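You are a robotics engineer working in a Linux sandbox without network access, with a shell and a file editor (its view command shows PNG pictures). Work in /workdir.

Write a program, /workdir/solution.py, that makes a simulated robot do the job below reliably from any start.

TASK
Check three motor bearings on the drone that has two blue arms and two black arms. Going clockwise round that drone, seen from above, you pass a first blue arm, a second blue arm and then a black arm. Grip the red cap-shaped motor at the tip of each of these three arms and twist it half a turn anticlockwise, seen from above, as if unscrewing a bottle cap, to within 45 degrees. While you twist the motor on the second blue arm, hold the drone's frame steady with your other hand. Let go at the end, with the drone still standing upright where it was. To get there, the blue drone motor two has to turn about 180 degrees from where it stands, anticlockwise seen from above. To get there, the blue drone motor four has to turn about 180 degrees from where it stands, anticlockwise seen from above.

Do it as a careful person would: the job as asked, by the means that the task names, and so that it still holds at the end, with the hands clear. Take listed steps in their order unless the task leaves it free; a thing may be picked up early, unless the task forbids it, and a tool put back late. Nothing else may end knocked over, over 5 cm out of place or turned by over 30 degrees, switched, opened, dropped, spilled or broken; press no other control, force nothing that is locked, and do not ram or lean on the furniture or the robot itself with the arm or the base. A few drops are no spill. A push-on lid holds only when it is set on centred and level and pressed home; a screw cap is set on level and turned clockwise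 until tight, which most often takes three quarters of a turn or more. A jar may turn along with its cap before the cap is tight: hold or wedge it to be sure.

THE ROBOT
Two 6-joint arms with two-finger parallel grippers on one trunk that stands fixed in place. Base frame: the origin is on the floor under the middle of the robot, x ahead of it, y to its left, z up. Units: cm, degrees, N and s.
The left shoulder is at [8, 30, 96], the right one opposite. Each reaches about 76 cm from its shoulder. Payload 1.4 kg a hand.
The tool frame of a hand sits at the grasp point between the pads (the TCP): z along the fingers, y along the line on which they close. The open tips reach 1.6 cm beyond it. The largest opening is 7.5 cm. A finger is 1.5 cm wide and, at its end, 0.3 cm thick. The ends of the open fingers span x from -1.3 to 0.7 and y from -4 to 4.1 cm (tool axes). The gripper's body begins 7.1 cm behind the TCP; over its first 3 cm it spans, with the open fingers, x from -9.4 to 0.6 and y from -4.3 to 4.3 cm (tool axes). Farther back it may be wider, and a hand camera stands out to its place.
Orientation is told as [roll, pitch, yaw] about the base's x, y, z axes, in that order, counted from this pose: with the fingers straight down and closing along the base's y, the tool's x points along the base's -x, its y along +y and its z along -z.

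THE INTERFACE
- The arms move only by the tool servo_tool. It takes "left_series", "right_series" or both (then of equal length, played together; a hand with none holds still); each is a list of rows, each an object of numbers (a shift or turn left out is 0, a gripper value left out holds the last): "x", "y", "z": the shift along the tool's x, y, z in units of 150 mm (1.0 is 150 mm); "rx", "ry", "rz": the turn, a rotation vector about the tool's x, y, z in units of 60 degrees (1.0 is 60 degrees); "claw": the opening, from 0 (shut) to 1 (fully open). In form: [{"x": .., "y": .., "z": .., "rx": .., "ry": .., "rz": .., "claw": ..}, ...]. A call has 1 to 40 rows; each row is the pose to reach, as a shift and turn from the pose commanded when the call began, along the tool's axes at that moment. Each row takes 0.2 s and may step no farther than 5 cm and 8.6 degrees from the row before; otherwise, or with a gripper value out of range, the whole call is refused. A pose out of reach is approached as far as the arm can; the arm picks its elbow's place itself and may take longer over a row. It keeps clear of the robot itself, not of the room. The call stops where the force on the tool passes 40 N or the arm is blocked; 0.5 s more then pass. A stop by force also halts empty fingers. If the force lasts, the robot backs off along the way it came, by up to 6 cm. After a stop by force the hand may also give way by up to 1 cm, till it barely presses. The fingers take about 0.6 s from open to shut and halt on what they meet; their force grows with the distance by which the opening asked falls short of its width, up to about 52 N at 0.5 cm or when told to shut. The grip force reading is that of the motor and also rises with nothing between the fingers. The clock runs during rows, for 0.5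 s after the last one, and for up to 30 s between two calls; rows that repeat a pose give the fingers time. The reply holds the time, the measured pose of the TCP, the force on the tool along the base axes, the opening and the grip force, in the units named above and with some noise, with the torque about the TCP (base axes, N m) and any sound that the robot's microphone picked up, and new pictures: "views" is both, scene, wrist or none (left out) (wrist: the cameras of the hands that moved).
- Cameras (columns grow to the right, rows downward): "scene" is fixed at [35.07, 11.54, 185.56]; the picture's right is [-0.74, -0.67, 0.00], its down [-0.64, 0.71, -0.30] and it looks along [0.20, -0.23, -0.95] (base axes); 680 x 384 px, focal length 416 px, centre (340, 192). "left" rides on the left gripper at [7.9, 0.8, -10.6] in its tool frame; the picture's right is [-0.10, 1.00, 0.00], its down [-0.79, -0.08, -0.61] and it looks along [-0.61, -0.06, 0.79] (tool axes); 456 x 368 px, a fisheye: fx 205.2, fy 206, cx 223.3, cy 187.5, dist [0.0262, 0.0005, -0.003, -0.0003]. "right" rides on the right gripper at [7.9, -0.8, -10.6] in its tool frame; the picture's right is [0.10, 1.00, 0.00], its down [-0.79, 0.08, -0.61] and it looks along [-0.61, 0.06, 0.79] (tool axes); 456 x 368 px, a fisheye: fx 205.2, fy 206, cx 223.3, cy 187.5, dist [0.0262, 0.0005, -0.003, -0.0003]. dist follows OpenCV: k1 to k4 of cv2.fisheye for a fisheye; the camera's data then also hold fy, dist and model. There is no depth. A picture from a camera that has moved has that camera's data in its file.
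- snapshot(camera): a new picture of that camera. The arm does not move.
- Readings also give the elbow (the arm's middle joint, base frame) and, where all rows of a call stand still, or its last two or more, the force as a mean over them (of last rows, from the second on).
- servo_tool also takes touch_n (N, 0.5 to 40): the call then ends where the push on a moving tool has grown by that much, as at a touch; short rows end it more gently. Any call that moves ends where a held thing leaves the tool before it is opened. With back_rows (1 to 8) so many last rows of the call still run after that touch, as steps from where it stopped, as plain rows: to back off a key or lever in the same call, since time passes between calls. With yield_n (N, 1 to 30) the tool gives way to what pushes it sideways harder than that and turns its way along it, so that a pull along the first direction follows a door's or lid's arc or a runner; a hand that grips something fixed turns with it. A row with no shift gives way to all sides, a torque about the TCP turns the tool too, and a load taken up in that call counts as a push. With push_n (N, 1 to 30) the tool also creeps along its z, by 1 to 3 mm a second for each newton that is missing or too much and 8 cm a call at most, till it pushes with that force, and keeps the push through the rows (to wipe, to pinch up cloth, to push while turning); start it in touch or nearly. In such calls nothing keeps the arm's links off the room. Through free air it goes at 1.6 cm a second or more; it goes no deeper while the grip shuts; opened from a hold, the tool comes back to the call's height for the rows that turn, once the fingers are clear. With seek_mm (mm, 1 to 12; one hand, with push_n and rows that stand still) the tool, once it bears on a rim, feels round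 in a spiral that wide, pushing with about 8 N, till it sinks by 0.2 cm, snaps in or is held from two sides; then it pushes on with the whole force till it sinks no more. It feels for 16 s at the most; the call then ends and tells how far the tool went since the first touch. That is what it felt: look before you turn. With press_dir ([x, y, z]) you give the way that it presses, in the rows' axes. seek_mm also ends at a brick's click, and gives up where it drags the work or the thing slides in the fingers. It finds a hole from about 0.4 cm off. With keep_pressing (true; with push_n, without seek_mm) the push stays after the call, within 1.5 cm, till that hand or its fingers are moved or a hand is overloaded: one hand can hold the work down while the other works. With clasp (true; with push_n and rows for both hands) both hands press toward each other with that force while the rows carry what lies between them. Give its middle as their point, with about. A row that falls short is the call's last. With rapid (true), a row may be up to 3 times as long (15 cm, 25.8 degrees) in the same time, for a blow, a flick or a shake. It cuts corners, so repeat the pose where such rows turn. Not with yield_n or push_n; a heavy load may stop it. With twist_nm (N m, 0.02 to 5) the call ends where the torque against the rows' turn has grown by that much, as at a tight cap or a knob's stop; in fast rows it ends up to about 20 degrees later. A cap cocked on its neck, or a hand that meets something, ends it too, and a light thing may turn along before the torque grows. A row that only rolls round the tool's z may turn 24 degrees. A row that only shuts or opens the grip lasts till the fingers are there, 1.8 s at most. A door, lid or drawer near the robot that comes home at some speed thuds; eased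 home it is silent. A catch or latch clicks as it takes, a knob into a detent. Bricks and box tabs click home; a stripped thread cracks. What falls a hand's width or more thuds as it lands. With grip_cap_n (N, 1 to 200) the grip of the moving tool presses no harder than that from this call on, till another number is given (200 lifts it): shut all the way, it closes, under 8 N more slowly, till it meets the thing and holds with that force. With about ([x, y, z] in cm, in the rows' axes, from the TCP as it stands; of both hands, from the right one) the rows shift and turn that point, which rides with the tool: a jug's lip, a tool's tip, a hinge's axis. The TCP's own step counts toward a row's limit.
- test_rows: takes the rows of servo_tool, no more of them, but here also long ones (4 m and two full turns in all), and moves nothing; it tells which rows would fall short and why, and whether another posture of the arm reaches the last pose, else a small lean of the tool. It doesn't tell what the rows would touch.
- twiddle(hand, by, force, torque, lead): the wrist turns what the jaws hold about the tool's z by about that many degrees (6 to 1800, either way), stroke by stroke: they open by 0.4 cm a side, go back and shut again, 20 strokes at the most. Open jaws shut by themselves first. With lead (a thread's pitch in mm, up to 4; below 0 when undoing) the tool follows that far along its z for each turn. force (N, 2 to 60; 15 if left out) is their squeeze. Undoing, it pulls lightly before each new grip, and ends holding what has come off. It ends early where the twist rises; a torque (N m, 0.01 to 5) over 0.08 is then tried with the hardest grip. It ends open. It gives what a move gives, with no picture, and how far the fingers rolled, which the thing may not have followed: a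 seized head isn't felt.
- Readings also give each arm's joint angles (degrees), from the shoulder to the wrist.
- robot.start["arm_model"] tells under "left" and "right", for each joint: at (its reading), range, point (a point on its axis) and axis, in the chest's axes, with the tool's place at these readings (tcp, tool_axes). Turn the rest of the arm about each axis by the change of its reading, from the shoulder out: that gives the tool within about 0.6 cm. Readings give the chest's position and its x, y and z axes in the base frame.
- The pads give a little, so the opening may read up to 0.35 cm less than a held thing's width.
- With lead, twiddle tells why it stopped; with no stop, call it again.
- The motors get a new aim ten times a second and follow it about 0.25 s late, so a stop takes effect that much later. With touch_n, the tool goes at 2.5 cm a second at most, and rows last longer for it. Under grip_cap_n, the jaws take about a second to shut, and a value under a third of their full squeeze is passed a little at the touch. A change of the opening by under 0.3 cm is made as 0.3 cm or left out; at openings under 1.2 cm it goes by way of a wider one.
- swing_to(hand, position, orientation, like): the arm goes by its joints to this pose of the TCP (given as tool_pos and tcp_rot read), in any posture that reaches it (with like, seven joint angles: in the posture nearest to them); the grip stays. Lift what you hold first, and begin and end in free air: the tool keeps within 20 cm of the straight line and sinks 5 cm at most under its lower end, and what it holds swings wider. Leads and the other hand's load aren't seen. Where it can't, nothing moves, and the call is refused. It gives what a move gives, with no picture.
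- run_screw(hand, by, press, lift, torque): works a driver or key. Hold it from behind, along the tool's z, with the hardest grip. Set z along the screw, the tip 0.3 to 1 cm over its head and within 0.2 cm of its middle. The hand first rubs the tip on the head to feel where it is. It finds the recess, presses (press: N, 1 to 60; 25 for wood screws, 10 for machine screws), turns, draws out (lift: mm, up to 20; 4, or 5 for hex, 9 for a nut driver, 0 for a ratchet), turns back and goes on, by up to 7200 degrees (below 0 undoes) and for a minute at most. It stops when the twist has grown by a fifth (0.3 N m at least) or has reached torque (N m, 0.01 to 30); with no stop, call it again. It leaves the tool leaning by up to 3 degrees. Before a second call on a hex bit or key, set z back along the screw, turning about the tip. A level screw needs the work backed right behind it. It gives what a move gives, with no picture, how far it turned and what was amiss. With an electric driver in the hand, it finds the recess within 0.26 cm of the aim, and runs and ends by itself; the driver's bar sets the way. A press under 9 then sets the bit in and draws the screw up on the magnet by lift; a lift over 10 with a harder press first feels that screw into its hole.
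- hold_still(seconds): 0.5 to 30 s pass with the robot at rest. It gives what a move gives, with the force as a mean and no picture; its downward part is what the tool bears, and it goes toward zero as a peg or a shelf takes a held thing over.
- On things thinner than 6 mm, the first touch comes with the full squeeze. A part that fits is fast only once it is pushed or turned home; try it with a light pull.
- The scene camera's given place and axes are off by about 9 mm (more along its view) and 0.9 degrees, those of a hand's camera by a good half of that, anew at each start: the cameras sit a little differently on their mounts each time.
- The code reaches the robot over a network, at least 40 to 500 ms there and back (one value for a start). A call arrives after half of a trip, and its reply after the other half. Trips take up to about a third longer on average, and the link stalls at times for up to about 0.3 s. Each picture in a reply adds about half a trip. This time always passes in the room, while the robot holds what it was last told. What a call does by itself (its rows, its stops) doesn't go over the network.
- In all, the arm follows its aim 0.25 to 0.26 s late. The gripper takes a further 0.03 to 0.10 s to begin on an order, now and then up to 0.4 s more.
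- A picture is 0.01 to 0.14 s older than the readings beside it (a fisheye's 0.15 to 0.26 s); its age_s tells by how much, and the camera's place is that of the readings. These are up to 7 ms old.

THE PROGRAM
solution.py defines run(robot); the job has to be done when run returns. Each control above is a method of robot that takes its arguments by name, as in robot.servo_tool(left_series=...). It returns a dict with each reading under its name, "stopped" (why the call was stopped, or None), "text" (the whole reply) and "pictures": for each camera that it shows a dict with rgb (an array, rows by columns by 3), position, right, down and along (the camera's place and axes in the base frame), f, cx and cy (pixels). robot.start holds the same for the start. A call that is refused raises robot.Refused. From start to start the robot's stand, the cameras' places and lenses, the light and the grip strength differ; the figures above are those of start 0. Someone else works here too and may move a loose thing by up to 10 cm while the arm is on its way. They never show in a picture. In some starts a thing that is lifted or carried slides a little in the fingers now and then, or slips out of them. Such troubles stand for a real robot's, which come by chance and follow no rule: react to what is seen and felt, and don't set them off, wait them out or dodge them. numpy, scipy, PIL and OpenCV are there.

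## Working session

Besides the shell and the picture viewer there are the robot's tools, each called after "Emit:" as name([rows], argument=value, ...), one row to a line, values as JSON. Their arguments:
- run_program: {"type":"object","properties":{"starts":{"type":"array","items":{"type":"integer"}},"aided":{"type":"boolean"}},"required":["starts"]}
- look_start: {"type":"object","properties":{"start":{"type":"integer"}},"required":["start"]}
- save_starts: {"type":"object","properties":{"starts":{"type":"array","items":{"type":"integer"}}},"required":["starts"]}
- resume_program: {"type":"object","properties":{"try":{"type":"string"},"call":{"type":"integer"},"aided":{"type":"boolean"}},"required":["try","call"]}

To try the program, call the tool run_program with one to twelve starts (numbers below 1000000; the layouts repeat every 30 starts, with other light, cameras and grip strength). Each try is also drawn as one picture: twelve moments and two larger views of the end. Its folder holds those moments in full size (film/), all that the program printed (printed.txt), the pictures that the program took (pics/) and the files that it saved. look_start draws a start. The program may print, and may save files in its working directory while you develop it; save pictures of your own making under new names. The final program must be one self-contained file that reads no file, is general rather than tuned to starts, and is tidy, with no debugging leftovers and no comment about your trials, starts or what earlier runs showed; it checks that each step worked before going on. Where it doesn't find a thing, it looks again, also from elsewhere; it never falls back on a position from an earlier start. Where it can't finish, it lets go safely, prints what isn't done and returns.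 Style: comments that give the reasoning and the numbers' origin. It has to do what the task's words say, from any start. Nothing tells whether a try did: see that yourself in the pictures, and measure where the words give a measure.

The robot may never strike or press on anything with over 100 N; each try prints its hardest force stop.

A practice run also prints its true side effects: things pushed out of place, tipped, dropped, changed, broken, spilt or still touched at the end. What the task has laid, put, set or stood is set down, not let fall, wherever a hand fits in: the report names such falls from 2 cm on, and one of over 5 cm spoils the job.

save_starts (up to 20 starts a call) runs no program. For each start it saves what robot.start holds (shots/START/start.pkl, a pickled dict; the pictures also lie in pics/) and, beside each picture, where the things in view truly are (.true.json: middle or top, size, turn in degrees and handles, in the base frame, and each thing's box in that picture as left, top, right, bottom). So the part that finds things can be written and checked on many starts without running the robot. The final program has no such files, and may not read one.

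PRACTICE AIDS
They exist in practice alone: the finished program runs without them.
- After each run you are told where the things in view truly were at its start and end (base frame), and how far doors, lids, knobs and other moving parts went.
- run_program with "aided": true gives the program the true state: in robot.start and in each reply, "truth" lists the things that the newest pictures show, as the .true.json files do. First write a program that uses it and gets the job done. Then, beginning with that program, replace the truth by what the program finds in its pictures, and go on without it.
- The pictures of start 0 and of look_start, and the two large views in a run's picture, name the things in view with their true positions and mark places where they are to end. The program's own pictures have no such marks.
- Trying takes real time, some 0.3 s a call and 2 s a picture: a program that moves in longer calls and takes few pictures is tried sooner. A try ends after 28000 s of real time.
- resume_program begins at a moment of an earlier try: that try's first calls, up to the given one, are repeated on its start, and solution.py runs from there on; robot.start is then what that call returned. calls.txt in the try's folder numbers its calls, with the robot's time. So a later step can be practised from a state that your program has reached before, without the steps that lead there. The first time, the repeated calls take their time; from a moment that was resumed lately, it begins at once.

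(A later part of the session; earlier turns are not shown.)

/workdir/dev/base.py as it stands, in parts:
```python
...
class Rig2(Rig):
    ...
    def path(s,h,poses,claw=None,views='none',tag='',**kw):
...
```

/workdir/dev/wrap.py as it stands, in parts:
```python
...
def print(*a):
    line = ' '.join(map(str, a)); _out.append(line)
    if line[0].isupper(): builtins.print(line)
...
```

Emit:
run_program(starts=[120,121,122,123,124,125,126,127,128,129,130,143])

```text
start 120: the program ran to its end; ended at 282 s after 159 calls; force stops 0; side effects: none; picture: runs/013_start120/film.png
truly, at the start (base frame, cm): blue-armed drone middle [69.4, -2.8, 88.0], turned -90.0 degrees; blue drone motor one middle [46.7, -10.1, 90.8], turned to -0.0 degrees (shut 0.0, open 360.0); blue drone motor two middle [61.0, 16.2, 88.2], turned to 0.0 degrees (shut 0.0, open 360.0); blue drone motor four middle [77.7, -21.4, 92.7], turned to -0.0 degrees (shut 0.0, open 360.0); long usb cable middle [59.8, 33.1, 77.9]; two-pin plug middle [60.0, -32.7, 76.7], turned -86.0 degrees; adapter cord middle [60.0, -24.4, 76.6]; small battery red lead middle [61.5, 31.4, 76.4]; small battery black lead middle [61.9, 31.3, 76.5]; short usb cable middle [62.8, 32.3, 77.5]; slim battery middle [61.6, 17.9, 77.7], turned 168.0 degrees; long cable small plug middle [55.0, 48.9, 76.3], turned 0.0 degrees; green-label battery middle [64.8, 25.2, 77.5], turned 168.0 degrees; grey battery plug middle [58.3, -12.6, 76.4], turned -177.0 degrees; big battery middle [64.5, 20.6, 77.8], turned 162.0 degrees; small battery plug middle [65.5, 32.8, 76.4], turned -96.0 degrees
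truly, at the end (base frame, cm): blue-armed drone middle [69.6, -2.8, 88.0], turned -90.0 degrees; blue drone motor one middle [47.0, -10.3, 90.8], turned to 183.4 degrees (shut 0.0, open 360.0); blue drone motor two middle [61.2, 16.1, 88.2], turned to 177.8 degrees (shut 0.0, open 360.0); blue drone motor four middle [78.0, -21.4, 92.7], turned to 175.7 degrees (shut 0.0, open 360.0); skid drone motor three middle [70.9, -28.2, 90.1], turned to 0.0 degrees (shut 0.0, open 360.0); two-pin plug middle [60.0, -32.7, 76.7], turned -86.0 degrees; adapter cord middle [60.0, -24.4, 76.6]; long usb cable middle [59.8, 33.1, 77.9]; short usb cable middle [62.8, 32.3, 77.5]; silver-nut propeller middle [69.4, 10.5, 92.2], turned -90.0 degrees; small battery red lead middle [61.5, 31.4, 76.4]; small battery black lead middle [61.9, 31.3, 76.5]; black drone motor one middle [69.4, 10.5, 90.0], turned to -0.0 degrees (shut 0.0, open 360.0); slim battery middle [61.6, 17.9, 77.7], turned 168.0 degrees; green-label battery middle [64.8, 25.2, 77.5], turned 168.0 degrees; mains adapter middle [68.4, -28.2, 77.5], turned 136.0 degrees
truly, parts that move: blue drone motor one turns from 0 (shut) to 360 (open) degrees: -0 at the start, -0 to 183.4 on the way, 183.4 at the end; blue drone motor two turns from 0 (shut) to 360 (open) degrees: 0 at the start, -0.2 to 177.8 on the way, 177.8 at the end; blue drone motor four turns from 0 (shut) to 360 (open) degrees: -0 at the start, -0.8 to 175.7 on the way, 175.7 at the end; skid drone motor three turns from 0 (shut) to 360 (open) degrees: 0 at the start, 0 to 0 on the way, 0 at the end; printer power key slides from 0 (shut) to 2 (open) mm: -0 at the start, -0 to -0 on the way, -0 at the end; black drone motor one turns from 0 (shut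) to 360 (open) degrees: -0 at the start, -0 to -0 on the way, -0 at the end; skid drone motor one turns from 0 (shut) to 360 (open) degrees: 0 at the start, 0 to 0 on the way, 0 at the end; black drone motor two turns from 0 (shut) to 360 (open) degrees: -0 at the start, -0 to -0 on the way, -0 at the end
Motor on the first blue arm: turned by 180 degrees.
Motor on the second blue arm: turned by 180 degrees.
Motor on the black arm: turned by 179 degrees.

start 121: the program ran to its end; ended at 269 s after 157 calls; force stops 0; side effects: none; picture: runs/013_start121/film.png
truly, at the start (base frame, cm): blue-armed drone middle [64.4, 2.2, 88.0], turned -90.0 degrees; blue drone motor one middle [41.7, -5.1, 90.8], turned to -0.0 degrees (shut 0.0, open 360.0); blue drone motor two middle [56.0, 21.2, 88.2], turned to 0.0 degrees (shut 0.0, open 360.0); blue drone motor four middle [72.7, -16.4, 92.7], turned to -0.0 degrees (shut 0.0, open 360.0); two-pin plug middle [55.0, -27.7, 76.7], turned -86.0 degrees; long usb cable middle [54.8, 38.1, 77.9]; slim battery middle [56.6, 22.9, 77.7], turned 168.0 degrees; adapter cord middle [55.0, -19.4, 76.6]; small battery red lead middle [56.5, 36.4, 76.4]; small battery black lead middle [56.9, 36.3, 76.5]; short usb cable middle [57.8, 37.3, 77.5]; big battery middle [59.5, 25.6, 77.8], turned 162.0 degrees; green-label battery middle [59.8, 30.2, 77.5], turned 168.0 degrees; blue battery middle [57.0, 19.4, 77.3], turned 176.0 degrees; small battery middle [61.7, 33.7, 77.0], turned 174.0 degrees; small battery plug middle [60.5, 37.8, 76.4], turned -96.0 degrees
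truly, at the end (base frame, cm): blue-armed drone middle [64.2, 1.7, 88.0], turned -89.0 degrees; blue drone motor one middle [41.7, -6.2, 90.8], turned to 182.8 degrees (shut 0.0, open 360.0); blue drone motor two middle [55.4, 20.4, 88.2], turned to 167.4 degrees (shut 0.0, open 360.0); blue drone motor four middle [73.0, -16.8, 92.7], turned to 169.9 degrees (shut 0.0, open 360.0); skid drone motor three middle [65.9, -23.2, 90.1], turned to 0.0 degrees (shut 0.0, open 360.0); silver-nut propeller middle [64.4, 15.5, 92.2], turned -90.0 degrees; black drone motor one middle [64.4, 15.5, 90.0], turned to -0.0 degrees (shut 0.0, open 360.0); two-pin plug middle [55.0, -27.7, 76.7], turned -86.0 degrees; long usb cable middle [54.8, 38.1, 77.9]; adapter cord middle [55.0, -19.4, 76.6]; slim battery middle [56.6, 22.9, 77.7], turned 168.0 degrees; big battery middle [59.5, 25.6, 77.8], turned 162.0 degrees; short usb cable middle [57.8, 37.3, 77.5]; green-label battery middle [59.8, 30.2, 77.5], turned 168.0 degrees; small battery red lead middle [56.5, 36.4, 76.4]; small battery black lead middle [56.9, 36.3, 76.5]
truly, parts that move: blue drone motor one turns from 0 (shut) to 360 (open) degrees: -0 at the start, -0 to 182.8 on the way, 182.8 at the end; blue drone motor two turns from 0 (shut) to 360 (open) degrees: 0 at the start, -4.2 to 167.4 on the way, 167.4 at the end; blue drone motor four turns from 0 (shut) to 360 (open) degrees: -0 at the start, -0.6 to 169.9 on the way, 169.9 at the end; skid drone motor three turns from 0 (shut) to 360 (open) degrees: 0 at the start, 0 to 0 on the way, 0 at the end; printer power key slides from 0 (shut) to 2 (open) mm: -0 at the start, -0 to -0 on the way, -0 at the end; black drone motor one turns from 0 (shut) to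 360 (open) degrees: -0 at the start, -0 to -0 on the way, -0 at the end; printer preheat key slides from 0 (shut) to 2 (open) mm: -0 at the start, -0 to -0 on the way, -0 at the end; skid drone motor one turns from 0 (shut) to 360 (open) degrees: 0 at the start, 0 to 0 on the way, 0 at the end
Motor on the first blue arm: turned by 179 degrees.
Motor on the second blue arm: turned by 178 degrees.
Motor on the black arm: turned by 178 degrees.

start 122: the program ran to its end; ended at 253 s after 161 calls; force stops 0; side effects: none; picture: runs/013_start122/film.png
truly, at the start (base frame, cm): blue-armed drone middle [64.4, -7.8, 88.0], turned -90.0 degrees; blue drone motor one middle [41.7, -15.1, 90.8], turned to -0.0 degrees (shut 0.0, open 360.0); blue drone motor two middle [56.0, 11.2, 88.2], turned to 0.0 degrees (shut 0.0, open 360.0); blue drone motor four middle [72.7, -26.4, 92.7], turned to -0.0 degrees (shut 0.0, open 360.0); long usb cable middle [54.8, 28.1, 77.9]; adapter cord middle [55.0, -29.4, 76.6]; two-pin plug middle [55.0, -37.7, 76.7], turned -86.0 degrees; small battery red lead middle [56.5, 26.4, 76.4]; small battery black lead middle [56.9, 26.3, 76.5]; short usb cable middle [57.8, 27.3, 77.5]; long cable small plug middle [50.0, 43.9, 76.3], turned 0.0 degrees; short cable small plug middle [54.0, 40.9, 76.3], turned 0.0 degrees; grey battery plug middle [53.3, -17.6, 76.4], turned -177.0 degrees; small battery plug middle [60.5, 27.8, 76.4], turned -96.0 degrees; green-label battery middle [59.8, 20.2, 77.5], turned 168.0 degrees; small battery middle [61.7, 23.7, 77.0], turned 174.0 degrees
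truly, at the end (base frame, cm): blue-armed drone middle [64.6, -8.1, 88.0], turned -90.0 degrees; blue drone motor one middle [41.9, -15.2, 90.8], turned to 181.1 degrees (shut 0.0, open 360.0); blue drone motor two middle [56.4, 11.0, 88.2], turned to 178.4 degrees (shut 0.0, open 360.0); blue drone motor four middle [72.8, -26.7, 92.7], turned to 163.5 degrees (shut 0.0, open 360.0); skid drone motor three middle [65.9, -33.2, 90.1], turned to 0.0 degrees (shut 0.0, open 360.0); long usb cable middle [54.8, 28.1, 77.9]; short usb cable middle [57.8, 27.3, 77.5]; small battery red lead middle [56.5, 26.4, 76.4]; small battery black lead middle [56.9, 26.3, 76.5]; adapter cord middle [55.0, -29.4, 76.6]; small battery plug middle [60.5, 27.8, 76.4], turned -96.0 degrees; two-pin plug middle [55.0, -37.7, 76.7], turned -86.0 degrees; green-label battery middle [59.8, 20.2, 77.5], turned 168.0 degrees; small battery middle [61.7, 23.7, 77.0], turned 174.0 degrees; silver-nut propeller middle [64.4, 5.5, 92.2], turned -90.0 degrees; big battery middle [59.5, 15.6, 77.8], turned 162.0 degrees
truly, parts that move: blue drone motor one turns from 0 (shut) to 360 (open) degrees: -0 at the start, -0 to 181.1 on the way, 181.1 at the end; blue drone motor two turns from 0 (shut) to 360 (open) degrees: 0 at the start, -1.3 to 178.4 on the way, 178.4 at the end; blue drone motor four turns from 0 (shut) to 360 (open) degrees: -0 at the start, -1.2 to 163.5 on the way, 163.5 at the end; skid drone motor three turns from 0 (shut) to 360 (open) degrees: 0 at the start, 0 to 0 on the way, 0 at the end; black drone motor one turns from 0 (shut) to 360 (open) degrees: -0 at the start, -0 to -0 on the way, -0 at the end; skid drone motor one turns from 0 (shut) to 360 (open) degrees: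 0 at the start, 0 to 0 on the way, 0 at the end; black drone motor two turns from 0 (shut) to 360 (open) degrees: -0 at the start, -0 to -0 on the way, -0 at the end
Motor on the first blue arm: turned by 180 degrees.
Motor on the second blue arm: turned by 180 degrees.
Motor on the black arm: turned by 180 degrees.

start 123: the program ran to its end; ended at 273 s after 141 calls; force stops 0; side effects: none; picture: runs/013_start123/film.png
truly, at the start (base frame, cm): blue-armed drone middle [64.4, -2.8, 88.0], turned -90.0 degrees; blue drone motor one middle [41.7, -10.1, 90.8], turned to -0.0 degrees (shut 0.0, open 360.0); blue drone motor two middle [56.0, 16.2, 88.2], turned to 0.0 degrees (shut 0.0, open 360.0); blue drone motor four middle [72.7, -21.4, 92.7], turned to -0.0 degrees (shut 0.0, open 360.0); long usb cable middle [54.8, 33.1, 77.9]; two-pin plug middle [55.0, -32.7, 76.7], turned -86.0 degrees; adapter cord middle [55.0, -24.4, 76.6]; small battery red lead middle [56.5, 31.4, 76.4]; small battery black lead middle [56.9, 31.3, 76.5]; short usb cable middle [57.8, 32.3, 77.5]; green-label battery middle [59.8, 25.2, 77.5], turned 168.0 degrees; slim battery middle [56.6, 17.9, 77.7], turned 168.0 degrees; small battery plug middle [60.5, 32.8, 76.4], turned -96.0 degrees; short cable small plug middle [54.0, 45.9, 76.3], turned 0.0 degrees; big battery middle [59.5, 20.6, 77.8], turned 162.0 degrees; long cable small plug middle [50.0, 48.9, 76.3], turned 0.0 degrees
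truly, at the end (base frame, cm): blue-armed drone middle [64.7, -2.9, 88.0], turned -90.0 degrees; blue drone motor one middle [42.1, -10.2, 90.8], turned to 183.5 degrees (shut 0.0, open 360.0); blue drone motor two middle [56.3, 16.1, 88.2], turned to 176.9 degrees (shut 0.0, open 360.0); blue drone motor four middle [73.1, -21.4, 92.7], turned to 171.6 degrees (shut 0.0, open 360.0); skid drone motor three middle [65.9, -28.2, 90.1], turned to 0.0 degrees (shut 0.0, open 360.0); long usb cable middle [54.8, 33.1, 77.9]; two-pin plug middle [55.0, -32.7, 76.7], turned -86.0 degrees; silver-nut propeller middle [64.4, 10.4, 92.2], turned -90.0 degrees; adapter cord middle [55.0, -24.4, 76.6]; black drone motor one middle [64.4, 10.4, 90.0], turned to -0.0 degrees (shut 0.0, open 360.0); short usb cable middle [57.8, 32.3, 77.5]; small battery red lead middle [56.5, 31.4, 76.4]; small battery black lead middle [56.9, 31.3, 76.5]; green-label battery middle [59.8, 25.2, 77.5], turned 168.0 degrees; slim battery middle [56.6, 17.9, 77.7], turned 168.0 degrees; big battery middle [59.5, 20.6, 77.8], turned 162.0 degrees
truly, parts that move: blue drone motor one turns from 0 (shut) to 360 (open) degrees: -0 at the start, -0 to 183.5 on the way, 183.5 at the end; blue drone motor two turns from 0 (shut) to 360 (open) degrees: 0 at the start, -0.2 to 176.9 on the way, 176.9 at the end; blue drone motor four turns from 0 (shut) to 360 (open) degrees: -0 at the start, -0.5 to 171.6 on the way, 171.6 at the end; skid drone motor three turns from 0 (shut) to 360 (open) degrees: 0 at the start, 0 to 0 on the way, 0 at the end; printer power key slides from 0 (shut) to 2 (open) mm: -0 at the start, -0 to -0 on the way, -0 at the end; black drone motor one turns from 0 (shut) to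 360 (open) degrees: -0 at the start, -0 to -0 on the way, -0 at the end; skid drone motor one turns from 0 (shut) to 360 (open) degrees: 0 at the start, 0 to 0 on the way, 0 at the end; black drone motor two turns from 0 (shut) to 360 (open) degrees: -0 at the start, -0 to -0 on the way, -0 at the end
Motor on the first blue arm: turned by 180 degrees.
Motor on the second blue arm: turned by 180 degrees.
Motor on the black arm: turned by 180 degrees.

start 124: the program ran to its end; ended at 283 s after 151 calls; force stops 0; side effects: none; picture: runs/013_start124/film.png
truly, at the start (base frame, cm): blue-armed drone middle [69.4, -2.8, 88.0], turned -90.0 degrees; blue drone motor one middle [46.7, -10.1, 90.8], turned to -0.0 degrees (shut 0.0, open 360.0); blue drone motor two middle [61.0, 16.2, 88.2], turned to 0.0 degrees (shut 0.0, open 360.0); blue drone motor four middle [77.7, -21.4, 92.7], turned to -0.0 degrees (shut 0.0, open 360.0); long usb cable middle [59.8, 33.1, 77.9]; two-pin plug middle [60.0, -32.7, 76.7], turned -86.0 degrees; adapter cord middle [60.0, -24.4, 76.6]; small battery red lead middle [61.5, 31.4, 76.4]; small battery black lead middle [61.9, 31.3, 76.5]; short usb cable middle [62.8, 32.3, 77.5]; long cable small plug middle [55.0, 48.9, 76.3], turned 0.0 degrees; slim battery middle [61.6, 17.9, 77.7], turned 168.0 degrees; short cable small plug middle [59.0, 45.9, 76.3], turned 0.0 degrees; green-label battery middle [64.8, 25.2, 77.5], turned 168.0 degrees; grey battery plug middle [58.3, -12.6, 76.4], turned -177.0 degrees; small battery plug middle [65.5, 32.8, 76.4], turned -96.0 degrees
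truly, at the end (base frame, cm): blue-armed drone middle [69.6, -3.0, 88.0], turned -93.0 degrees; blue drone motor one middle [46.6, -9.1, 90.8], turned to 182.7 degrees (shut 0.0, open 360.0); blue drone motor two middle [62.2, 16.4, 88.2], turned to 185.8 degrees (shut 0.0, open 360.0); blue drone motor four middle [76.9, -22.0, 92.7], turned to 176.3 degrees (shut 0.0, open 360.0); long usb cable middle [59.8, 33.1, 77.9]; skid drone motor three middle [70.9, -28.2, 90.1], turned to 0.0 degrees (shut 0.0, open 360.0); short usb cable middle [62.8, 32.3, 77.5]; small battery red lead middle [61.5, 31.4, 76.4]; small battery black lead middle [61.9, 31.3, 76.5]; silver-nut propeller middle [69.4, 10.5, 92.2], turned -90.0 degrees; green-label battery middle [64.8, 25.2, 77.5], turned 168.0 degrees; slim battery middle [61.6, 17.9, 77.7], turned 168.0 degrees; black drone motor one middle [69.4, 10.5, 90.0], turned to -0.0 degrees (shut 0.0, open 360.0); two-pin plug middle [60.0, -32.7, 76.7], turned -86.0 degrees; big battery middle [64.5, 20.6, 77.8], turned 162.0 degrees; adapter cord middle [60.0, -24.4, 76.6]
truly, parts that move: blue drone motor one turns from 0 (shut) to 360 (open) degrees: -0 at the start, -0 to 182.7 on the way, 182.7 at the end; blue drone motor two turns from 0 (shut) to 360 (open) degrees: 0 at the start, 0 to 185.8 on the way, 185.8 at the end; blue drone motor four turns from 0 (shut) to 360 (open) degrees: -0 at the start, -0.2 to 176.3 on the way, 176.3 at the end; skid drone motor three turns from 0 (shut) to 360 (open) degrees: 0 at the start, 0 to 0 on the way, 0 at the end; black drone motor one turns from 0 (shut) to 360 (open) degrees: -0 at the start, -0 to -0 on the way, -0 at the end; skid drone motor one turns from 0 (shut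) to 360 (open) degrees: 0 at the start, 0 to 0 on the way, 0 at the end; black drone motor two turns from 0 (shut) to 360 (open) degrees: -0 at the start, -0 to -0 on the way, -0 at the end
Motor on the first blue arm: turned by 180 degrees.
Motor on the second blue arm: turned by 180 degrees.
Motor on the black arm: turned by 180 degrees.

start 125: the program ran to its end; ended at 247 s after 157 calls; force stops 0; side effects: none; picture: runs/013_start125/film.png
truly, at the start (base frame, cm): blue-armed drone middle [64.4, 2.2, 88.0], turned -90.0 degrees; blue drone motor one middle [41.7, -5.1, 90.8], turned to -0.0 degrees (shut 0.0, open 360.0); blue drone motor two middle [56.0, 21.2, 88.2], turned to 0.0 degrees (shut 0.0, open 360.0); blue drone motor four middle [72.7, -16.4, 92.7], turned to -0.0 degrees (shut 0.0, open 360.0); two-pin plug middle [55.0, -27.7, 76.7], turned -86.0 degrees; long usb cable middle [54.8, 38.1, 77.9]; slim battery middle [56.6, 22.9, 77.7], turned 168.0 degrees; adapter cord middle [55.0, -19.4, 76.6]; small battery red lead middle [56.5, 36.4, 76.4]; small battery black lead middle [56.9, 36.3, 76.5]; short usb cable middle [57.8, 37.3, 77.5]; green-label battery middle [59.8, 30.2, 77.5], turned 168.0 degrees; big battery middle [59.5, 25.6, 77.8], turned 162.0 degrees; blue battery middle [57.0, 19.4, 77.3], turned 176.0 degrees; small battery middle [61.7, 33.7, 77.0], turned 174.0 degrees; small battery plug middle [60.5, 37.8, 76.4], turned -96.0 degrees
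truly, at the end (base frame, cm): blue-armed drone middle [64.2, 1.8, 88.0], turned -86.0 degrees; blue drone motor one middle [42.1, -6.9, 90.8], turned to 179.8 degrees (shut 0.0, open 360.0); blue drone motor two middle [54.7, 20.2, 88.2], turned to 172.2 degrees (shut 0.0, open 360.0); blue drone motor four middle [73.7, -16.2, 92.7], turned to 170.0 degrees (shut 0.0, open 360.0); skid drone motor three middle [65.9, -23.2, 90.1], turned to 0.0 degrees (shut 0.0, open 360.0); silver-nut propeller middle [64.4, 15.4, 92.2], turned -90.0 degrees; black drone motor one middle [64.4, 15.4, 90.0], turned to -0.0 degrees (shut 0.0, open 360.0); two-pin plug middle [55.0, -27.7, 76.7], turned -86.0 degrees; long usb cable middle [54.8, 38.1, 77.9]; slim battery middle [56.6, 22.9, 77.7], turned 168.0 degrees; adapter cord middle [55.0, -19.4, 76.6]; short usb cable middle [57.8, 37.3, 77.5]; big battery middle [59.5, 25.6, 77.8], turned 162.0 degrees; green-label battery middle [59.8, 30.2, 77.5], turned 168.0 degrees; small battery red lead middle [56.5, 36.4, 76.4]; small battery black lead middle [56.9, 36.3, 76.5]
truly, parts that move: blue drone motor one turns from 0 (shut) to 360 (open) degrees: -0 at the start, -0 to 179.8 on the way, 179.8 at the end; blue drone motor two turns from 0 (shut) to 360 (open) degrees: 0 at the start, -3.1 to 172.2 on the way, 172.2 at the end; blue drone motor four turns from 0 (shut) to 360 (open) degrees: -0 at the start, -0.1 to 170 on the way, 170 at the end; skid drone motor three turns from 0 (shut) to 360 (open) degrees: 0 at the start, 0 to 0 on the way, 0 at the end; printer power key slides from 0 (shut) to 2 (open) mm: -0 at the start, -0 to -0 on the way, -0 at the end; black drone motor one turns from 0 (shut) to 360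 (open) degrees: -0 at the start, -0 to -0 on the way, -0 at the end; printer preheat key slides from 0 (shut) to 2 (open) mm: -0 at the start, -0 to -0 on the way, -0 at the end; skid drone motor one turns from 0 (shut) to 360 (open) degrees: 0 at the start, 0 to 0 on the way, 0 at the end
Motor on the first blue arm: turned by 180 degrees.
Motor on the second blue arm: turned by 179 degrees.
Motor on the black arm: turned by 177 degrees.

start 126: the program ran to its end; ended at 270 s after 153 calls; force stops 0; side effects: none; picture: runs/013_start126/film.png
truly, at the start (base frame, cm): blue-armed drone middle [64.4, -7.8, 88.0], turned -90.0 degrees; blue drone motor one middle [41.7, -15.1, 90.8], turned to -0.0 degrees (shut 0.0, open 360.0); blue drone motor two middle [56.0, 11.2, 88.2], turned to 0.0 degrees (shut 0.0, open 360.0); blue drone motor four middle [72.7, -26.4, 92.7], turned to -0.0 degrees (shut 0.0, open 360.0); long usb cable middle [54.8, 28.1, 77.9]; adapter cord middle [55.0, -29.4, 76.6]; two-pin plug middle [55.0, -37.7, 76.7], turned -86.0 degrees; small battery red lead middle [56.5, 26.4, 76.4]; long cable small plug middle [50.0, 43.9, 76.3], turned 0.0 degrees; small battery black lead middle [56.9, 26.3, 76.5]; short usb cable middle [57.8, 27.3, 77.5]; short cable small plug middle [54.0, 40.9, 76.3], turned 0.0 degrees; grey battery plug middle [53.3, -17.6, 76.4], turned -177.0 degrees; small battery plug middle [60.5, 27.8, 76.4], turned -96.0 degrees; green-label battery middle [59.8, 20.2, 77.5], turned 168.0 degrees; grey battery black lead middle [53.8, -12.4, 76.6]
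truly, at the end (base frame, cm): blue-armed drone middle [64.8, -7.9, 88.0], turned -89.0 degrees; blue drone motor one middle [42.2, -15.4, 90.8], turned to 183.5 degrees (shut 0.0, open 360.0); blue drone motor two middle [56.2, 11.0, 88.2], turned to 178.8 degrees (shut 0.0, open 360.0); blue drone motor four middle [73.3, -26.4, 92.7], turned to 168.7 degrees (shut 0.0, open 360.0); skid drone motor three middle [65.9, -33.2, 90.1], turned to 0.0 degrees (shut 0.0, open 360.0); long usb cable middle [54.8, 28.1, 77.9]; adapter cord middle [55.0, -29.4, 76.6]; short usb cable middle [57.8, 27.3, 77.5]; two-pin plug middle [55.0, -37.7, 76.7], turned -86.0 degrees; small battery red lead middle [56.5, 26.4, 76.4]; small battery black lead middle [56.9, 26.3, 76.5]; grey battery plug middle [53.3, -17.6, 76.4], turned -177.0 degrees; short cable small plug middle [54.0, 40.9, 76.3], turned 0.0 degrees; small battery plug middle [60.5, 27.8, 76.4], turned -96.0 degrees; green-label battery middle [59.8, 20.2, 77.5], turned 168.0 degrees; mains adapter middle [63.4, -33.2, 77.5], turned 136.0 degrees
truly, parts that move: blue drone motor one turns from 0 (shut) to 360 (open) degrees: -0 at the start, -0 to 183.5 on the way, 183.5 at the end; blue drone motor two turns from 0 (shut) to 360 (open) degrees: 0 at the start, -0.5 to 178.8 on the way, 178.8 at the end; blue drone motor four turns from 0 (shut) to 360 (open) degrees: -0 at the start, -0.5 to 168.7 on the way, 168.7 at the end; skid drone motor three turns from 0 (shut) to 360 (open) degrees: 0 at the start, 0 to 0 on the way, 0 at the end; skid drone motor one turns from 0 (shut) to 360 (open) degrees: 0 at the start, 0 to 0 on the way, 0 at the end; black drone motor two turns from 0 (shut) to 360 (open)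 degrees: -0 at the start, -0 to -0 on the way, -0 at the end; black drone motor one turns from 0 (shut) to 360 (open) degrees: -0 at the start, -0 to -0 on the way, -0 at the end
Motor on the first blue arm: turned by 180 degrees.
Motor on the second blue arm: turned by 179 degrees.
Motor on the black arm: turned by 180 degrees.

start 127: the program ran to its end; ended at 271 s after 153 calls; force stops 0; side effects: none; picture: runs/013_start127/film.png
truly, at the start (base frame, cm): blue-armed drone middle [64.4, -2.8, 88.0], turned -90.0 degrees; blue drone motor one middle [41.7, -10.1, 90.8], turned to -0.0 degrees (shut 0.0, open 360.0); blue drone motor two middle [56.0, 16.2, 88.2], turned to 0.0 degrees (shut 0.0, open 360.0); blue drone motor four middle [72.7, -21.4, 92.7], turned to -0.0 degrees (shut 0.0, open 360.0); long usb cable middle [54.8, 33.1, 77.9]; two-pin plug middle [55.0, -32.7, 76.7], turned -86.0 degrees; adapter cord middle [55.0, -24.4, 76.6]; small battery red lead middle [56.5, 31.4, 76.4]; small battery black lead middle [56.9, 31.3, 76.5]; short usb cable middle [57.8, 32.3, 77.5]; slim battery middle [56.6, 17.9, 77.7], turned 168.0 degrees; green-label battery middle [59.8, 25.2, 77.5], turned 168.0 degrees; big battery middle [59.5, 20.6, 77.8], turned 162.0 degrees; small battery plug middle [60.5, 32.8, 76.4], turned -96.0 degrees; small battery middle [61.7, 28.7, 77.0], turned 174.0 degrees; short cable small plug middle [54.0, 45.9, 76.3], turned 0.0 degrees
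truly, at the end (base frame, cm): blue-armed drone middle [64.3, -3.2, 88.0], turned -88.0 degrees; blue drone motor one middle [41.9, -11.2, 90.8], turned to 180.8 degrees (shut 0.0, open 360.0); blue drone motor two middle [55.4, 15.5, 88.2], turned to 171.7 degrees (shut 0.0, open 360.0); blue drone motor four middle [73.2, -21.6, 92.7], turned to 171.6 degrees (shut 0.0, open 360.0); skid drone motor three middle [65.9, -28.2, 90.1], turned to 0.0 degrees (shut 0.0, open 360.0); long usb cable middle [54.8, 33.1, 77.9]; silver-nut propeller middle [64.4, 10.4, 92.2], turned -90.0 degrees; two-pin plug middle [55.0, -32.7, 76.7], turned -86.0 degrees; adapter cord middle [55.0, -24.4, 76.6]; black drone motor one middle [64.4, 10.4, 90.0], turned to -0.0 degrees (shut 0.0, open 360.0); short usb cable middle [57.8, 32.3, 77.5]; small battery red lead middle [56.5, 31.4, 76.4]; small battery black lead middle [56.9, 31.3, 76.5]; green-label battery middle [59.8, 25.2, 77.5], turned 168.0 degrees; slim battery middle [56.6, 17.9, 77.7], turned 168.0 degrees; big battery middle [59.5, 20.6, 77.8], turned 162.0 degrees
truly, parts that move: blue drone motor one turns from 0 (shut) to 360 (open) degrees: -0 at the start, -0 to 180.8 on the way, 180.8 at the end; blue drone motor two turns from 0 (shut) to 360 (open) degrees: 0 at the start, -0.5 to 171.7 on the way, 171.7 at the end; blue drone motor four turns from 0 (shut) to 360 (open) degrees: -0 at the start, -0.4 to 171.7 on the way, 171.6 at the end; skid drone motor three turns from 0 (shut) to 360 (open) degrees: 0 at the start, 0 to 0 on the way, 0 at the end; printer power key slides from 0 (shut) to 2 (open) mm: -0 at the start, -0 to -0 on the way, -0 at the end; black drone motor one turns from 0 (shut) to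 360 (open) degrees: -0 at the start, -0 to -0 on the way, -0 at the end; skid drone motor one turns from 0 (shut) to 360 (open) degrees: 0 at the start, 0 to 0 on the way, 0 at the end; black drone motor two turns from 0 (shut) to 360 (open) degrees: -0 at the start, -0 to -0 on the way, -0 at the end
Motor on the first blue arm: turned by 180 degrees.
Motor on the second blue arm: turned by 180 degrees.
Motor on the black arm: turned by 178 degrees.

start 128: the program ran to its end; ended at 259 s after 151 calls; force stops 0; side effects: none; picture: runs/013_start128/film.png
truly, at the start (base frame, cm): blue-armed drone middle [69.4, -2.8, 88.0], turned -90.0 degrees; blue drone motor one middle [46.7, -10.1, 90.8], turned to -0.0 degrees (shut 0.0, open 360.0); blue drone motor two middle [61.0, 16.2, 88.2], turned to 0.0 degrees (shut 0.0, open 360.0); blue drone motor four middle [77.7, -21.4, 92.7], turned to -0.0 degrees (shut 0.0, open 360.0); long usb cable middle [59.8, 33.1, 77.9]; two-pin plug middle [60.0, -32.7, 76.7], turned -86.0 degrees; adapter cord middle [60.0, -24.4, 76.6]; small battery red lead middle [61.5, 31.4, 76.4]; small battery black lead middle [61.9, 31.3, 76.5]; short usb cable middle [62.8, 32.3, 77.5]; slim battery middle [61.6, 17.9, 77.7], turned 168.0 degrees; long cable small plug middle [55.0, 48.9, 76.3], turned 0.0 degrees; green-label battery middle [64.8, 25.2, 77.5], turned 168.0 degrees; short cable small plug middle [59.0, 45.9, 76.3], turned 0.0 degrees; grey battery plug middle [58.3, -12.6, 76.4], turned -177.0 degrees; big battery middle [64.5, 20.6, 77.8], turned 162.0 degrees
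truly, at the end (base frame, cm): blue-armed drone middle [69.7, -2.9, 88.0], turned -88.0 degrees; blue drone motor one middle [47.3, -11.0, 90.8], turned to 179.8 degrees (shut 0.0, open 360.0); blue drone motor two middle [60.7, 15.8, 88.2], turned to 177.4 degrees (shut 0.0, open 360.0); blue drone motor four middle [78.6, -21.2, 92.7], turned to 167.6 degrees (shut 0.0, open 360.0); skid drone motor three middle [70.9, -28.2, 90.1], turned to 0.0 degrees (shut 0.0, open 360.0); long usb cable middle [59.8, 33.1, 77.9]; two-pin plug middle [60.0, -32.7, 76.7], turned -86.0 degrees; adapter cord middle [60.0, -24.4, 76.6]; short usb cable middle [62.8, 32.3, 77.5]; small battery red lead middle [61.5, 31.4, 76.4]; silver-nut propeller middle [69.4, 10.4, 92.2], turned -90.0 degrees; small battery black lead middle [61.9, 31.3, 76.5]; black drone motor one middle [69.4, 10.4, 90.0], turned to -0.0 degrees (shut 0.0, open 360.0); slim battery middle [61.6, 17.9, 77.7], turned 168.0 degrees; green-label battery middle [64.8, 25.2, 77.5], turned 168.0 degrees; big battery middle [64.5, 20.6, 77.8], turned 162.0 degrees
truly, parts that move: blue drone motor one turns from 0 (shut) to 360 (open) degrees: -0 at the start, -0 to 179.8 on the way, 179.8 at the end; blue drone motor two turns from 0 (shut) to 360 (open) degrees: 0 at the start, -2.1 to 177.4 on the way, 177.4 at the end; blue drone motor four turns from 0 (shut) to 360 (open) degrees: -0 at the start, -0.4 to 167.6 on the way, 167.6 at the end; skid drone motor three turns from 0 (shut) to 360 (open) degrees: 0 at the start, 0 to 0 on the way, 0 at the end; printer power key slides from 0 (shut) to 2 (open) mm: -0 at the start, -0 to -0 on the way, -0 at the end; black drone motor one turns from 0 (shut) to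 360 (open) degrees: -0 at the start, -0 to -0 on the way, -0 at the end; skid drone motor one turns from 0 (shut) to 360 (open) degrees: 0 at the start, 0 to 0 on the way, 0 at the end; black drone motor two turns from 0 (shut) to 360 (open) degrees: -0 at the start, -0 to -0 on the way, -0 at the end
Motor on the first blue arm: turned by 180 degrees.
Motor on the second blue arm: turned by 180 degrees.
Motor on the black arm: turned by 180 degrees.

start 129: the program ran to its end; ended at 249 s after 139 calls; force stops 0; side effects: none; picture: runs/013_start129/film.png
truly, at the start (base frame, cm): blue-armed drone middle [64.4, 2.2, 88.0], turned -90.0 degrees; blue drone motor one middle [41.7, -5.1, 90.8], turned to -0.0 degrees (shut 0.0, open 360.0); blue drone motor two middle [56.0, 21.2, 88.2], turned to 0.0 degrees (shut 0.0, open 360.0); blue drone motor four middle [72.7, -16.4, 92.7], turned to -0.0 degrees (shut 0.0, open 360.0); two-pin plug middle [55.0, -27.7, 76.7], turned -86.0 degrees; long usb cable middle [54.8, 38.1, 77.9]; slim battery middle [56.6, 22.9, 77.7], turned 168.0 degrees; small battery red lead middle [56.5, 36.4, 76.4]; small battery black lead middle [56.9, 36.3, 76.5]; adapter cord middle [55.0, -19.4, 76.6]; short usb cable middle [57.8, 37.3, 77.5]; green-label battery middle [59.8, 30.2, 77.5], turned 168.0 degrees; big battery middle [59.5, 25.6, 77.8], turned 162.0 degrees; blue battery middle [57.0, 19.4, 77.3], turned 176.0 degrees; small battery middle [61.7, 33.7, 77.0], turned 174.0 degrees; small battery plug middle [60.5, 37.8, 76.4], turned -96.0 degrees
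truly, at the end (base frame, cm): blue-armed drone middle [64.3, 2.1, 88.0], turned -88.0 degrees; blue drone motor one middle [41.9, -6.1, 90.8], turned to 187.3 degrees (shut 0.0, open 360.0); blue drone motor two middle [55.2, 20.7, 88.2], turned to 173.3 degrees (shut 0.0, open 360.0); blue drone motor four middle [73.3, -16.2, 92.7], turned to 176.8 degrees (shut 0.0, open 360.0); skid drone motor three middle [65.9, -23.2, 90.1], turned to 0.0 degrees (shut 0.0, open 360.0); silver-nut propeller middle [64.4, 15.4, 92.2], turned -90.0 degrees; black drone motor one middle [64.4, 15.4, 90.0], turned to -0.0 degrees (shut 0.0, open 360.0); two-pin plug middle [55.0, -27.7, 76.7], turned -86.0 degrees; long usb cable middle [54.8, 38.1, 77.9]; slim battery middle [56.6, 22.9, 77.7], turned 168.0 degrees; adapter cord middle [55.0, -19.4, 76.6]; big battery middle [59.5, 25.6, 77.8], turned 162.0 degrees; short usb cable middle [57.8, 37.3, 77.5]; green-label battery middle [59.8, 30.2, 77.5], turned 168.0 degrees; small battery red lead middle [56.5, 36.4, 76.4]; small battery black lead middle [56.9, 36.3, 76.5]
truly, parts that move: blue drone motor one turns from 0 (shut) to 360 (open) degrees: -0 at the start, -0 to 187.3 on the way, 187.3 at the end; blue drone motor two turns from 0 (shut) to 360 (open) degrees: 0 at the start, -0.4 to 173.3 on the way, 173.3 at the end; blue drone motor four turns from 0 (shut) to 360 (open) degrees: -0 at the start, -0.7 to 176.8 on the way, 176.8 at the end; skid drone motor three turns from 0 (shut) to 360 (open) degrees: 0 at the start, 0 to 0 on the way, 0 at the end; printer power key slides from 0 (shut) to 2 (open) mm: -0 at the start, -0 to -0 on the way, -0 at the end; black drone motor one turns from 0 (shut) to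 360 (open) degrees: -0 at the start, -0 to -0 on the way, -0 at the end; printer preheat key slides from 0 (shut) to 2 (open) mm: -0 at the start, -0 to -0 on the way, -0 at the end; skid drone motor one turns from 0 (shut) to 360 (open) degrees: 0 at the start, 0 to 0 on the way, 0 at the end
Motor on the first blue arm: turned by 180 degrees.
Motor on the second blue arm: turned by 180 degrees.
Motor on the black arm: turned by 178 degrees.

start 130: the program ran to its end; ended at 295 s after 155 calls; force stops 0; side effects: none; picture: runs/013_start130/film.png
truly, at the start (base frame, cm): blue-armed drone middle [64.4, -7.8, 88.0], turned -90.0 degrees; blue drone motor one middle [41.7, -15.1, 90.8], turned to -0.0 degrees (shut 0.0, open 360.0); blue drone motor two middle [56.0, 11.2, 88.2], turned to 0.0 degrees (shut 0.0, open 360.0); blue drone motor four middle [72.7, -26.4, 92.7], turned to -0.0 degrees (shut 0.0, open 360.0); long usb cable middle [54.8, 28.1, 77.9]; adapter cord middle [55.0, -29.4, 76.6]; two-pin plug middle [55.0, -37.7, 76.7], turned -86.0 degrees; small battery red lead middle [56.5, 26.4, 76.4]; small battery black lead middle [56.9, 26.3, 76.5]; long cable small plug middle [50.0, 43.9, 76.3], turned 0.0 degrees; short usb cable middle [57.8, 27.3, 77.5]; short cable small plug middle [54.0, 40.9, 76.3], turned 0.0 degrees; grey battery plug middle [53.3, -17.6, 76.4], turned -177.0 degrees; small battery plug middle [60.5, 27.8, 76.4], turned -96.0 degrees; green-label battery middle [59.8, 20.2, 77.5], turned 168.0 degrees; grey battery black lead middle [53.8, -12.4, 76.6]
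truly, at the end (base frame, cm): blue-armed drone middle [64.5, -8.1, 88.0], turned -88.0 degrees; blue drone motor one middle [42.0, -16.0, 90.8], turned to 183.2 degrees (shut 0.0, open 360.0); blue drone motor two middle [55.6, 10.7, 88.2], turned to 176.7 degrees (shut 0.0, open 360.0); blue drone motor four middle [73.3, -26.4, 92.7], turned to 170.2 degrees (shut 0.0, open 360.0); skid drone motor three middle [65.9, -33.2, 90.1], turned to 0.0 degrees (shut 0.0, open 360.0); long usb cable middle [54.8, 28.1, 77.9]; adapter cord middle [55.0, -29.4, 76.6]; two-pin plug middle [55.0, -37.7, 76.7], turned -86.0 degrees; short usb cable middle [57.8, 27.3, 77.5]; small battery red lead middle [56.5, 26.4, 76.4]; small battery black lead middle [56.9, 26.3, 76.5]; grey battery plug middle [53.3, -17.6, 76.4], turned -177.0 degrees; short cable small plug middle [54.0, 40.9, 76.3], turned 0.0 degrees; long cable small plug middle [50.0, 43.9, 76.3], turned 0.0 degrees; mains adapter middle [63.4, -33.2, 77.5], turned 136.0 degrees; small battery plug middle [60.5, 27.8, 76.4], turned -96.0 degrees
truly, parts that move: blue drone motor one turns from 0 (shut) to 360 (open) degrees: -0 at the start, -0 to 183.2 on the way, 183.2 at the end; blue drone motor two turns from 0 (shut) to 360 (open) degrees: 0 at the start, -2.5 to 176.7 on the way, 176.7 at the end; blue drone motor four turns from 0 (shut) to 360 (open) degrees: -0 at the start, -0.5 to 170.2 on the way, 170.2 at the end; skid drone motor three turns from 0 (shut) to 360 (open) degrees: 0 at the start, 0 to 0 on the way, 0 at the end; skid drone motor one turns from 0 (shut) to 360 (open) degrees: 0 at the start, 0 to 0 on the way, 0 at the end; black drone motor two turns from 0 (shut) to 360 (open)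 degrees: -0 at the start, -0 to -0 on the way, -0 at the end; black drone motor one turns from 0 (shut) to 360 (open) degrees: -0 at the start, -0 to -0 on the way, -0 at the end
Motor on the first blue arm: turned by 180 degrees.
Motor on the second blue arm: turned by 180 degrees.
Motor on the black arm: turned by 178 degrees.

start 143: the program ran to its end; ended at 326 s after 153 calls; force stops 0; side effects: none; picture: runs/013_start143/film.png
truly, at the start (base frame, cm): blue-armed drone middle [64.4, -2.8, 88.0], turned -90.0 degrees; blue drone motor one middle [41.7, -10.1, 90.8], turned to -0.0 degrees (shut 0.0, open 360.0); blue drone motor two middle [56.0, 16.2, 88.2], turned to 0.0 degrees (shut 0.0, open 360.0); blue drone motor four middle [72.7, -21.4, 92.7], turned to -0.0 degrees (shut 0.0, open 360.0); long usb cable middle [54.8, 33.1, 77.9]; two-pin plug middle [55.0, -32.7, 76.7], turned -86.0 degrees; adapter cord middle [55.0, -24.4, 76.6]; small battery red lead middle [56.5, 31.4, 76.4]; small battery black lead middle [56.9, 31.3, 76.5]; short usb cable middle [57.8, 32.3, 77.5]; green-label battery middle [59.8, 25.2, 77.5], turned 168.0 degrees; slim battery middle [56.6, 17.9, 77.7], turned 168.0 degrees; small battery plug middle [60.5, 32.8, 76.4], turned -96.0 degrees; short cable small plug middle [54.0, 45.9, 76.3], turned 0.0 degrees; big battery middle [59.5, 20.6, 77.8], turned 162.0 degrees; long cable small plug middle [50.0, 48.9, 76.3], turned 0.0 degrees
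truly, at the end (base frame, cm): blue-armed drone middle [64.4, -3.5, 88.0], turned -90.0 degrees; blue drone motor one middle [41.7, -10.8, 90.8], turned to 187.9 degrees (shut 0.0, open 360.0); blue drone motor two middle [56.0, 15.5, 88.2], turned to 179.0 degrees (shut 0.0, open 360.0); blue drone motor four middle [72.7, -22.1, 92.7], turned to 164.3 degrees (shut 0.0, open 360.0); skid drone motor three middle [65.9, -28.2, 90.1], turned to 0.0 degrees (shut 0.0, open 360.0); long usb cable middle [54.8, 33.1, 77.9]; silver-nut propeller middle [64.5, 10.4, 92.2], turned -90.0 degrees; two-pin plug middle [55.0, -32.7, 76.7], turned -86.0 degrees; black drone motor one middle [64.5, 10.4, 90.0], turned to -0.0 degrees (shut 0.0, open 360.0); short usb cable middle [57.8, 32.3, 77.5]; adapter cord middle [55.0, -24.4, 76.6]; small battery red lead middle [56.5, 31.4, 76.4]; small battery black lead middle [56.9, 31.3, 76.5]; green-label battery middle [59.8, 25.2, 77.5], turned 168.0 degrees; slim battery middle [56.6, 17.9, 77.7], turned 168.0 degrees; big battery middle [59.5, 20.6, 77.8], turned 162.0 degrees
truly, parts that move: blue drone motor one turns from 0 (shut) to 360 (open) degrees: -0 at the start, -0 to 187.9 on the way, 187.9 at the end; blue drone motor two turns from 0 (shut) to 360 (open) degrees: 0 at the start, 0 to 179 on the way, 179 at the end; blue drone motor four turns from 0 (shut) to 360 (open) degrees: -0 at the start, -0.6 to 164.3 on the way, 164.3 at the end; skid drone motor three turns from 0 (shut) to 360 (open) degrees: 0 at the start, 0 to 0 on the way, 0 at the end; printer power key slides from 0 (shut) to 2 (open) mm: -0 at the start, -0 to -0 on the way, -0 at the end; black drone motor one turns from 0 (shut) to 360 (open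) degrees: -0 at the start, -0 to -0 on the way, -0 at the end; skid drone motor one turns from 0 (shut) to 360 (open) degrees: 0 at the start, 0 to 0 on the way, 0 at the end; black drone motor two turns from 0 (shut) to 360 (open) degrees: -0 at the start, -0 to -0 on the way, -0 at the end
Motor on the first blue arm: turned by 179 degrees.
Motor on the second blue arm: turned by 180 degrees.
Motor on the black arm: turned by 180 degrees.
```

```bash
cd /workdir/runs/013_start124; ls film pics | head -40; sed -n 60,112p calls.txt | cut -c1-150
```

```text
film:
00_0s.png
01_14s.png
02_40s.png
03_60s.png
04_79s.png
05_96s.png
06_121s.png
07_148s.png
08_175s.png
09_207s.png
10_259s.png
11_283s.png

pics:
000_left.json
000_left.png
000_right.json
000_right.png
000_scene.json
000_scene.png
002_left.json
002_left.png
005_right.json
005_right.png
006_scene.json
006_scene.png
008_right.json
008_right.png
011_right.json
011_right.png
013_right.json
013_right.png
016_right.json
016_right.png
018_right.json
018_right.png
023_right.json
023_right.png
026_right.json
60 108.6 s snapshot
61 110.9 s servo_tool
62 111.2 s snapshot
63 112.6 s servo_tool
64 112.9 s snapshot
65 114.7 s servo_tool
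66 115.0 s snapshot
67 116.7 s servo_tool
68 117.0 s snapshot
69 121.2 s servo_tool
70 123.9 s servo_tool
71 124.3 s snapshot
72 126.3 s servo_tool
73 126.5 s snapshot
74 131.0 s servo_tool
75 131.3 s snapshot
76 136.4 s servo_tool
77 136.7 s snapshot
78 138.1 s servo_tool
79 138.3 s snapshot
80 139.7 s servo_tool
81 140.0 s snapshot
82 143.1 s servo_tool
83 148.1 s servo_tool
84 150.4 s servo_tool
85 150.6 s snapshot
86 155.8 s servo_tool
87 156.2 s snapshot
88 157.6 s servo_tool
89 157.8 s snapshot
90 161.5 s servo_tool
91 166.6 s servo_tool
92 168.0 s servo_tool
93 168.3 s snapshot
94 173.7 s servo_tool
95 174.0 s snapshot
96 175.3 s servo_tool
97 175.6 s snapshot
98 177.0 s servo_tool
99 177.3 s snapshot
100 180.5 s servo_tool
101 186.2 s servo_tool
102 187.6 s servo_tool
103 189.4 s servo_tool
104 192.0 s servo_tool
105 194.9 s servo_tool
106 196.2 s servo_tool
107 197.9 s servo_tool
108 203.7 s servo_tool
109 206.2 s servo_tool
110 206.5 s snapshot
111 209.6 s servo_tool
112 209.9 s snapshot
```

View /workdir/runs/013_start124/film.png

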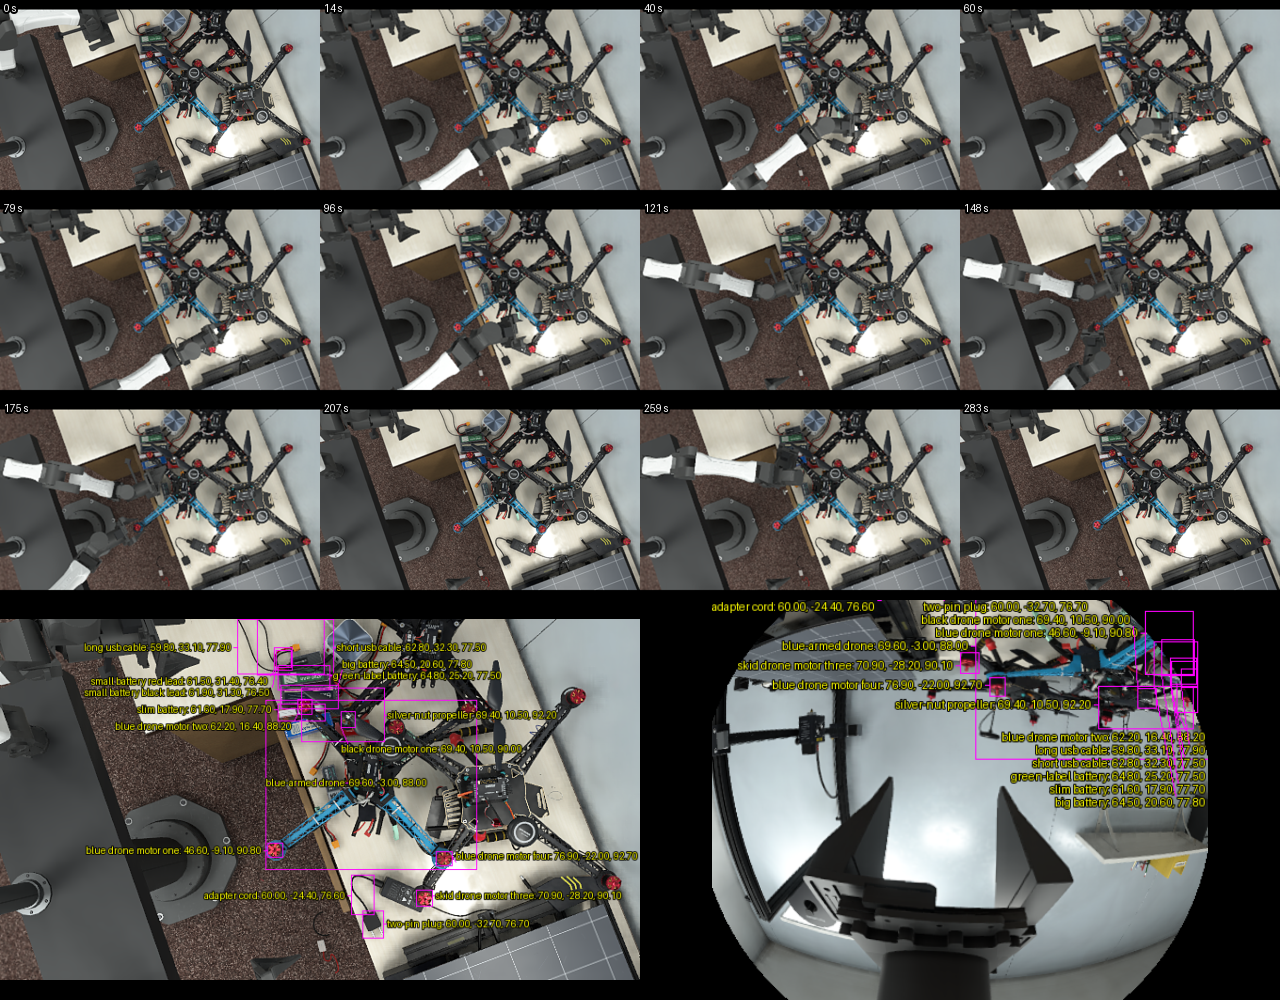

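```bash
cd /workdir; python3 - <<'E'
import glob,re,os
from PIL import Image, ImageDraw
runs=sorted(glob.glob('runs/013_start*'))
W,H=304,245
sheet=Image.new('RGB',(W*4,H*3))
for k,r in enumerate(runs):
    pics=sorted(p for p in glob.glob(r+'/pics/*.png') if not os.path.basename(p).startswith('000'))
    cams=[re.search(r'_(\w+)\.png',os.path.basename(p)).group(1) for p in pics]
    sc=[i for i,c in enumerate(cams) if c=='scene']
    seg=range(sc[1]+1,sc[2])
    last=[i for i in seg if cams[i]=='left'][-1]
    im=Image.open(pics[last]).convert('RGB').resize((W,H))
    ImageDraw.Draw(im).text((4,4),r[-8:]+' '+os.path.basename(pics[last]),fill='yellow')
    sheet.paste(im,(k%4*W,k//4*H))
    print(r, len(sc), open(r+'/printed.txt').read().count('Looking'))
sheet.save('dev/hold_sheet.png')
E
```

```text
runs/013_start120 4 0
runs/013_start121 4 0
runs/013_start122 4 0
runs/013_start123 4 0
runs/013_start124 4 0
runs/013_start125 4 0
runs/013_start126 4 0
runs/013_start127 4 0
runs/013_start128 4 0
runs/013_start129 4 0
runs/013_start130 4 0
runs/013_start143 4 0
```

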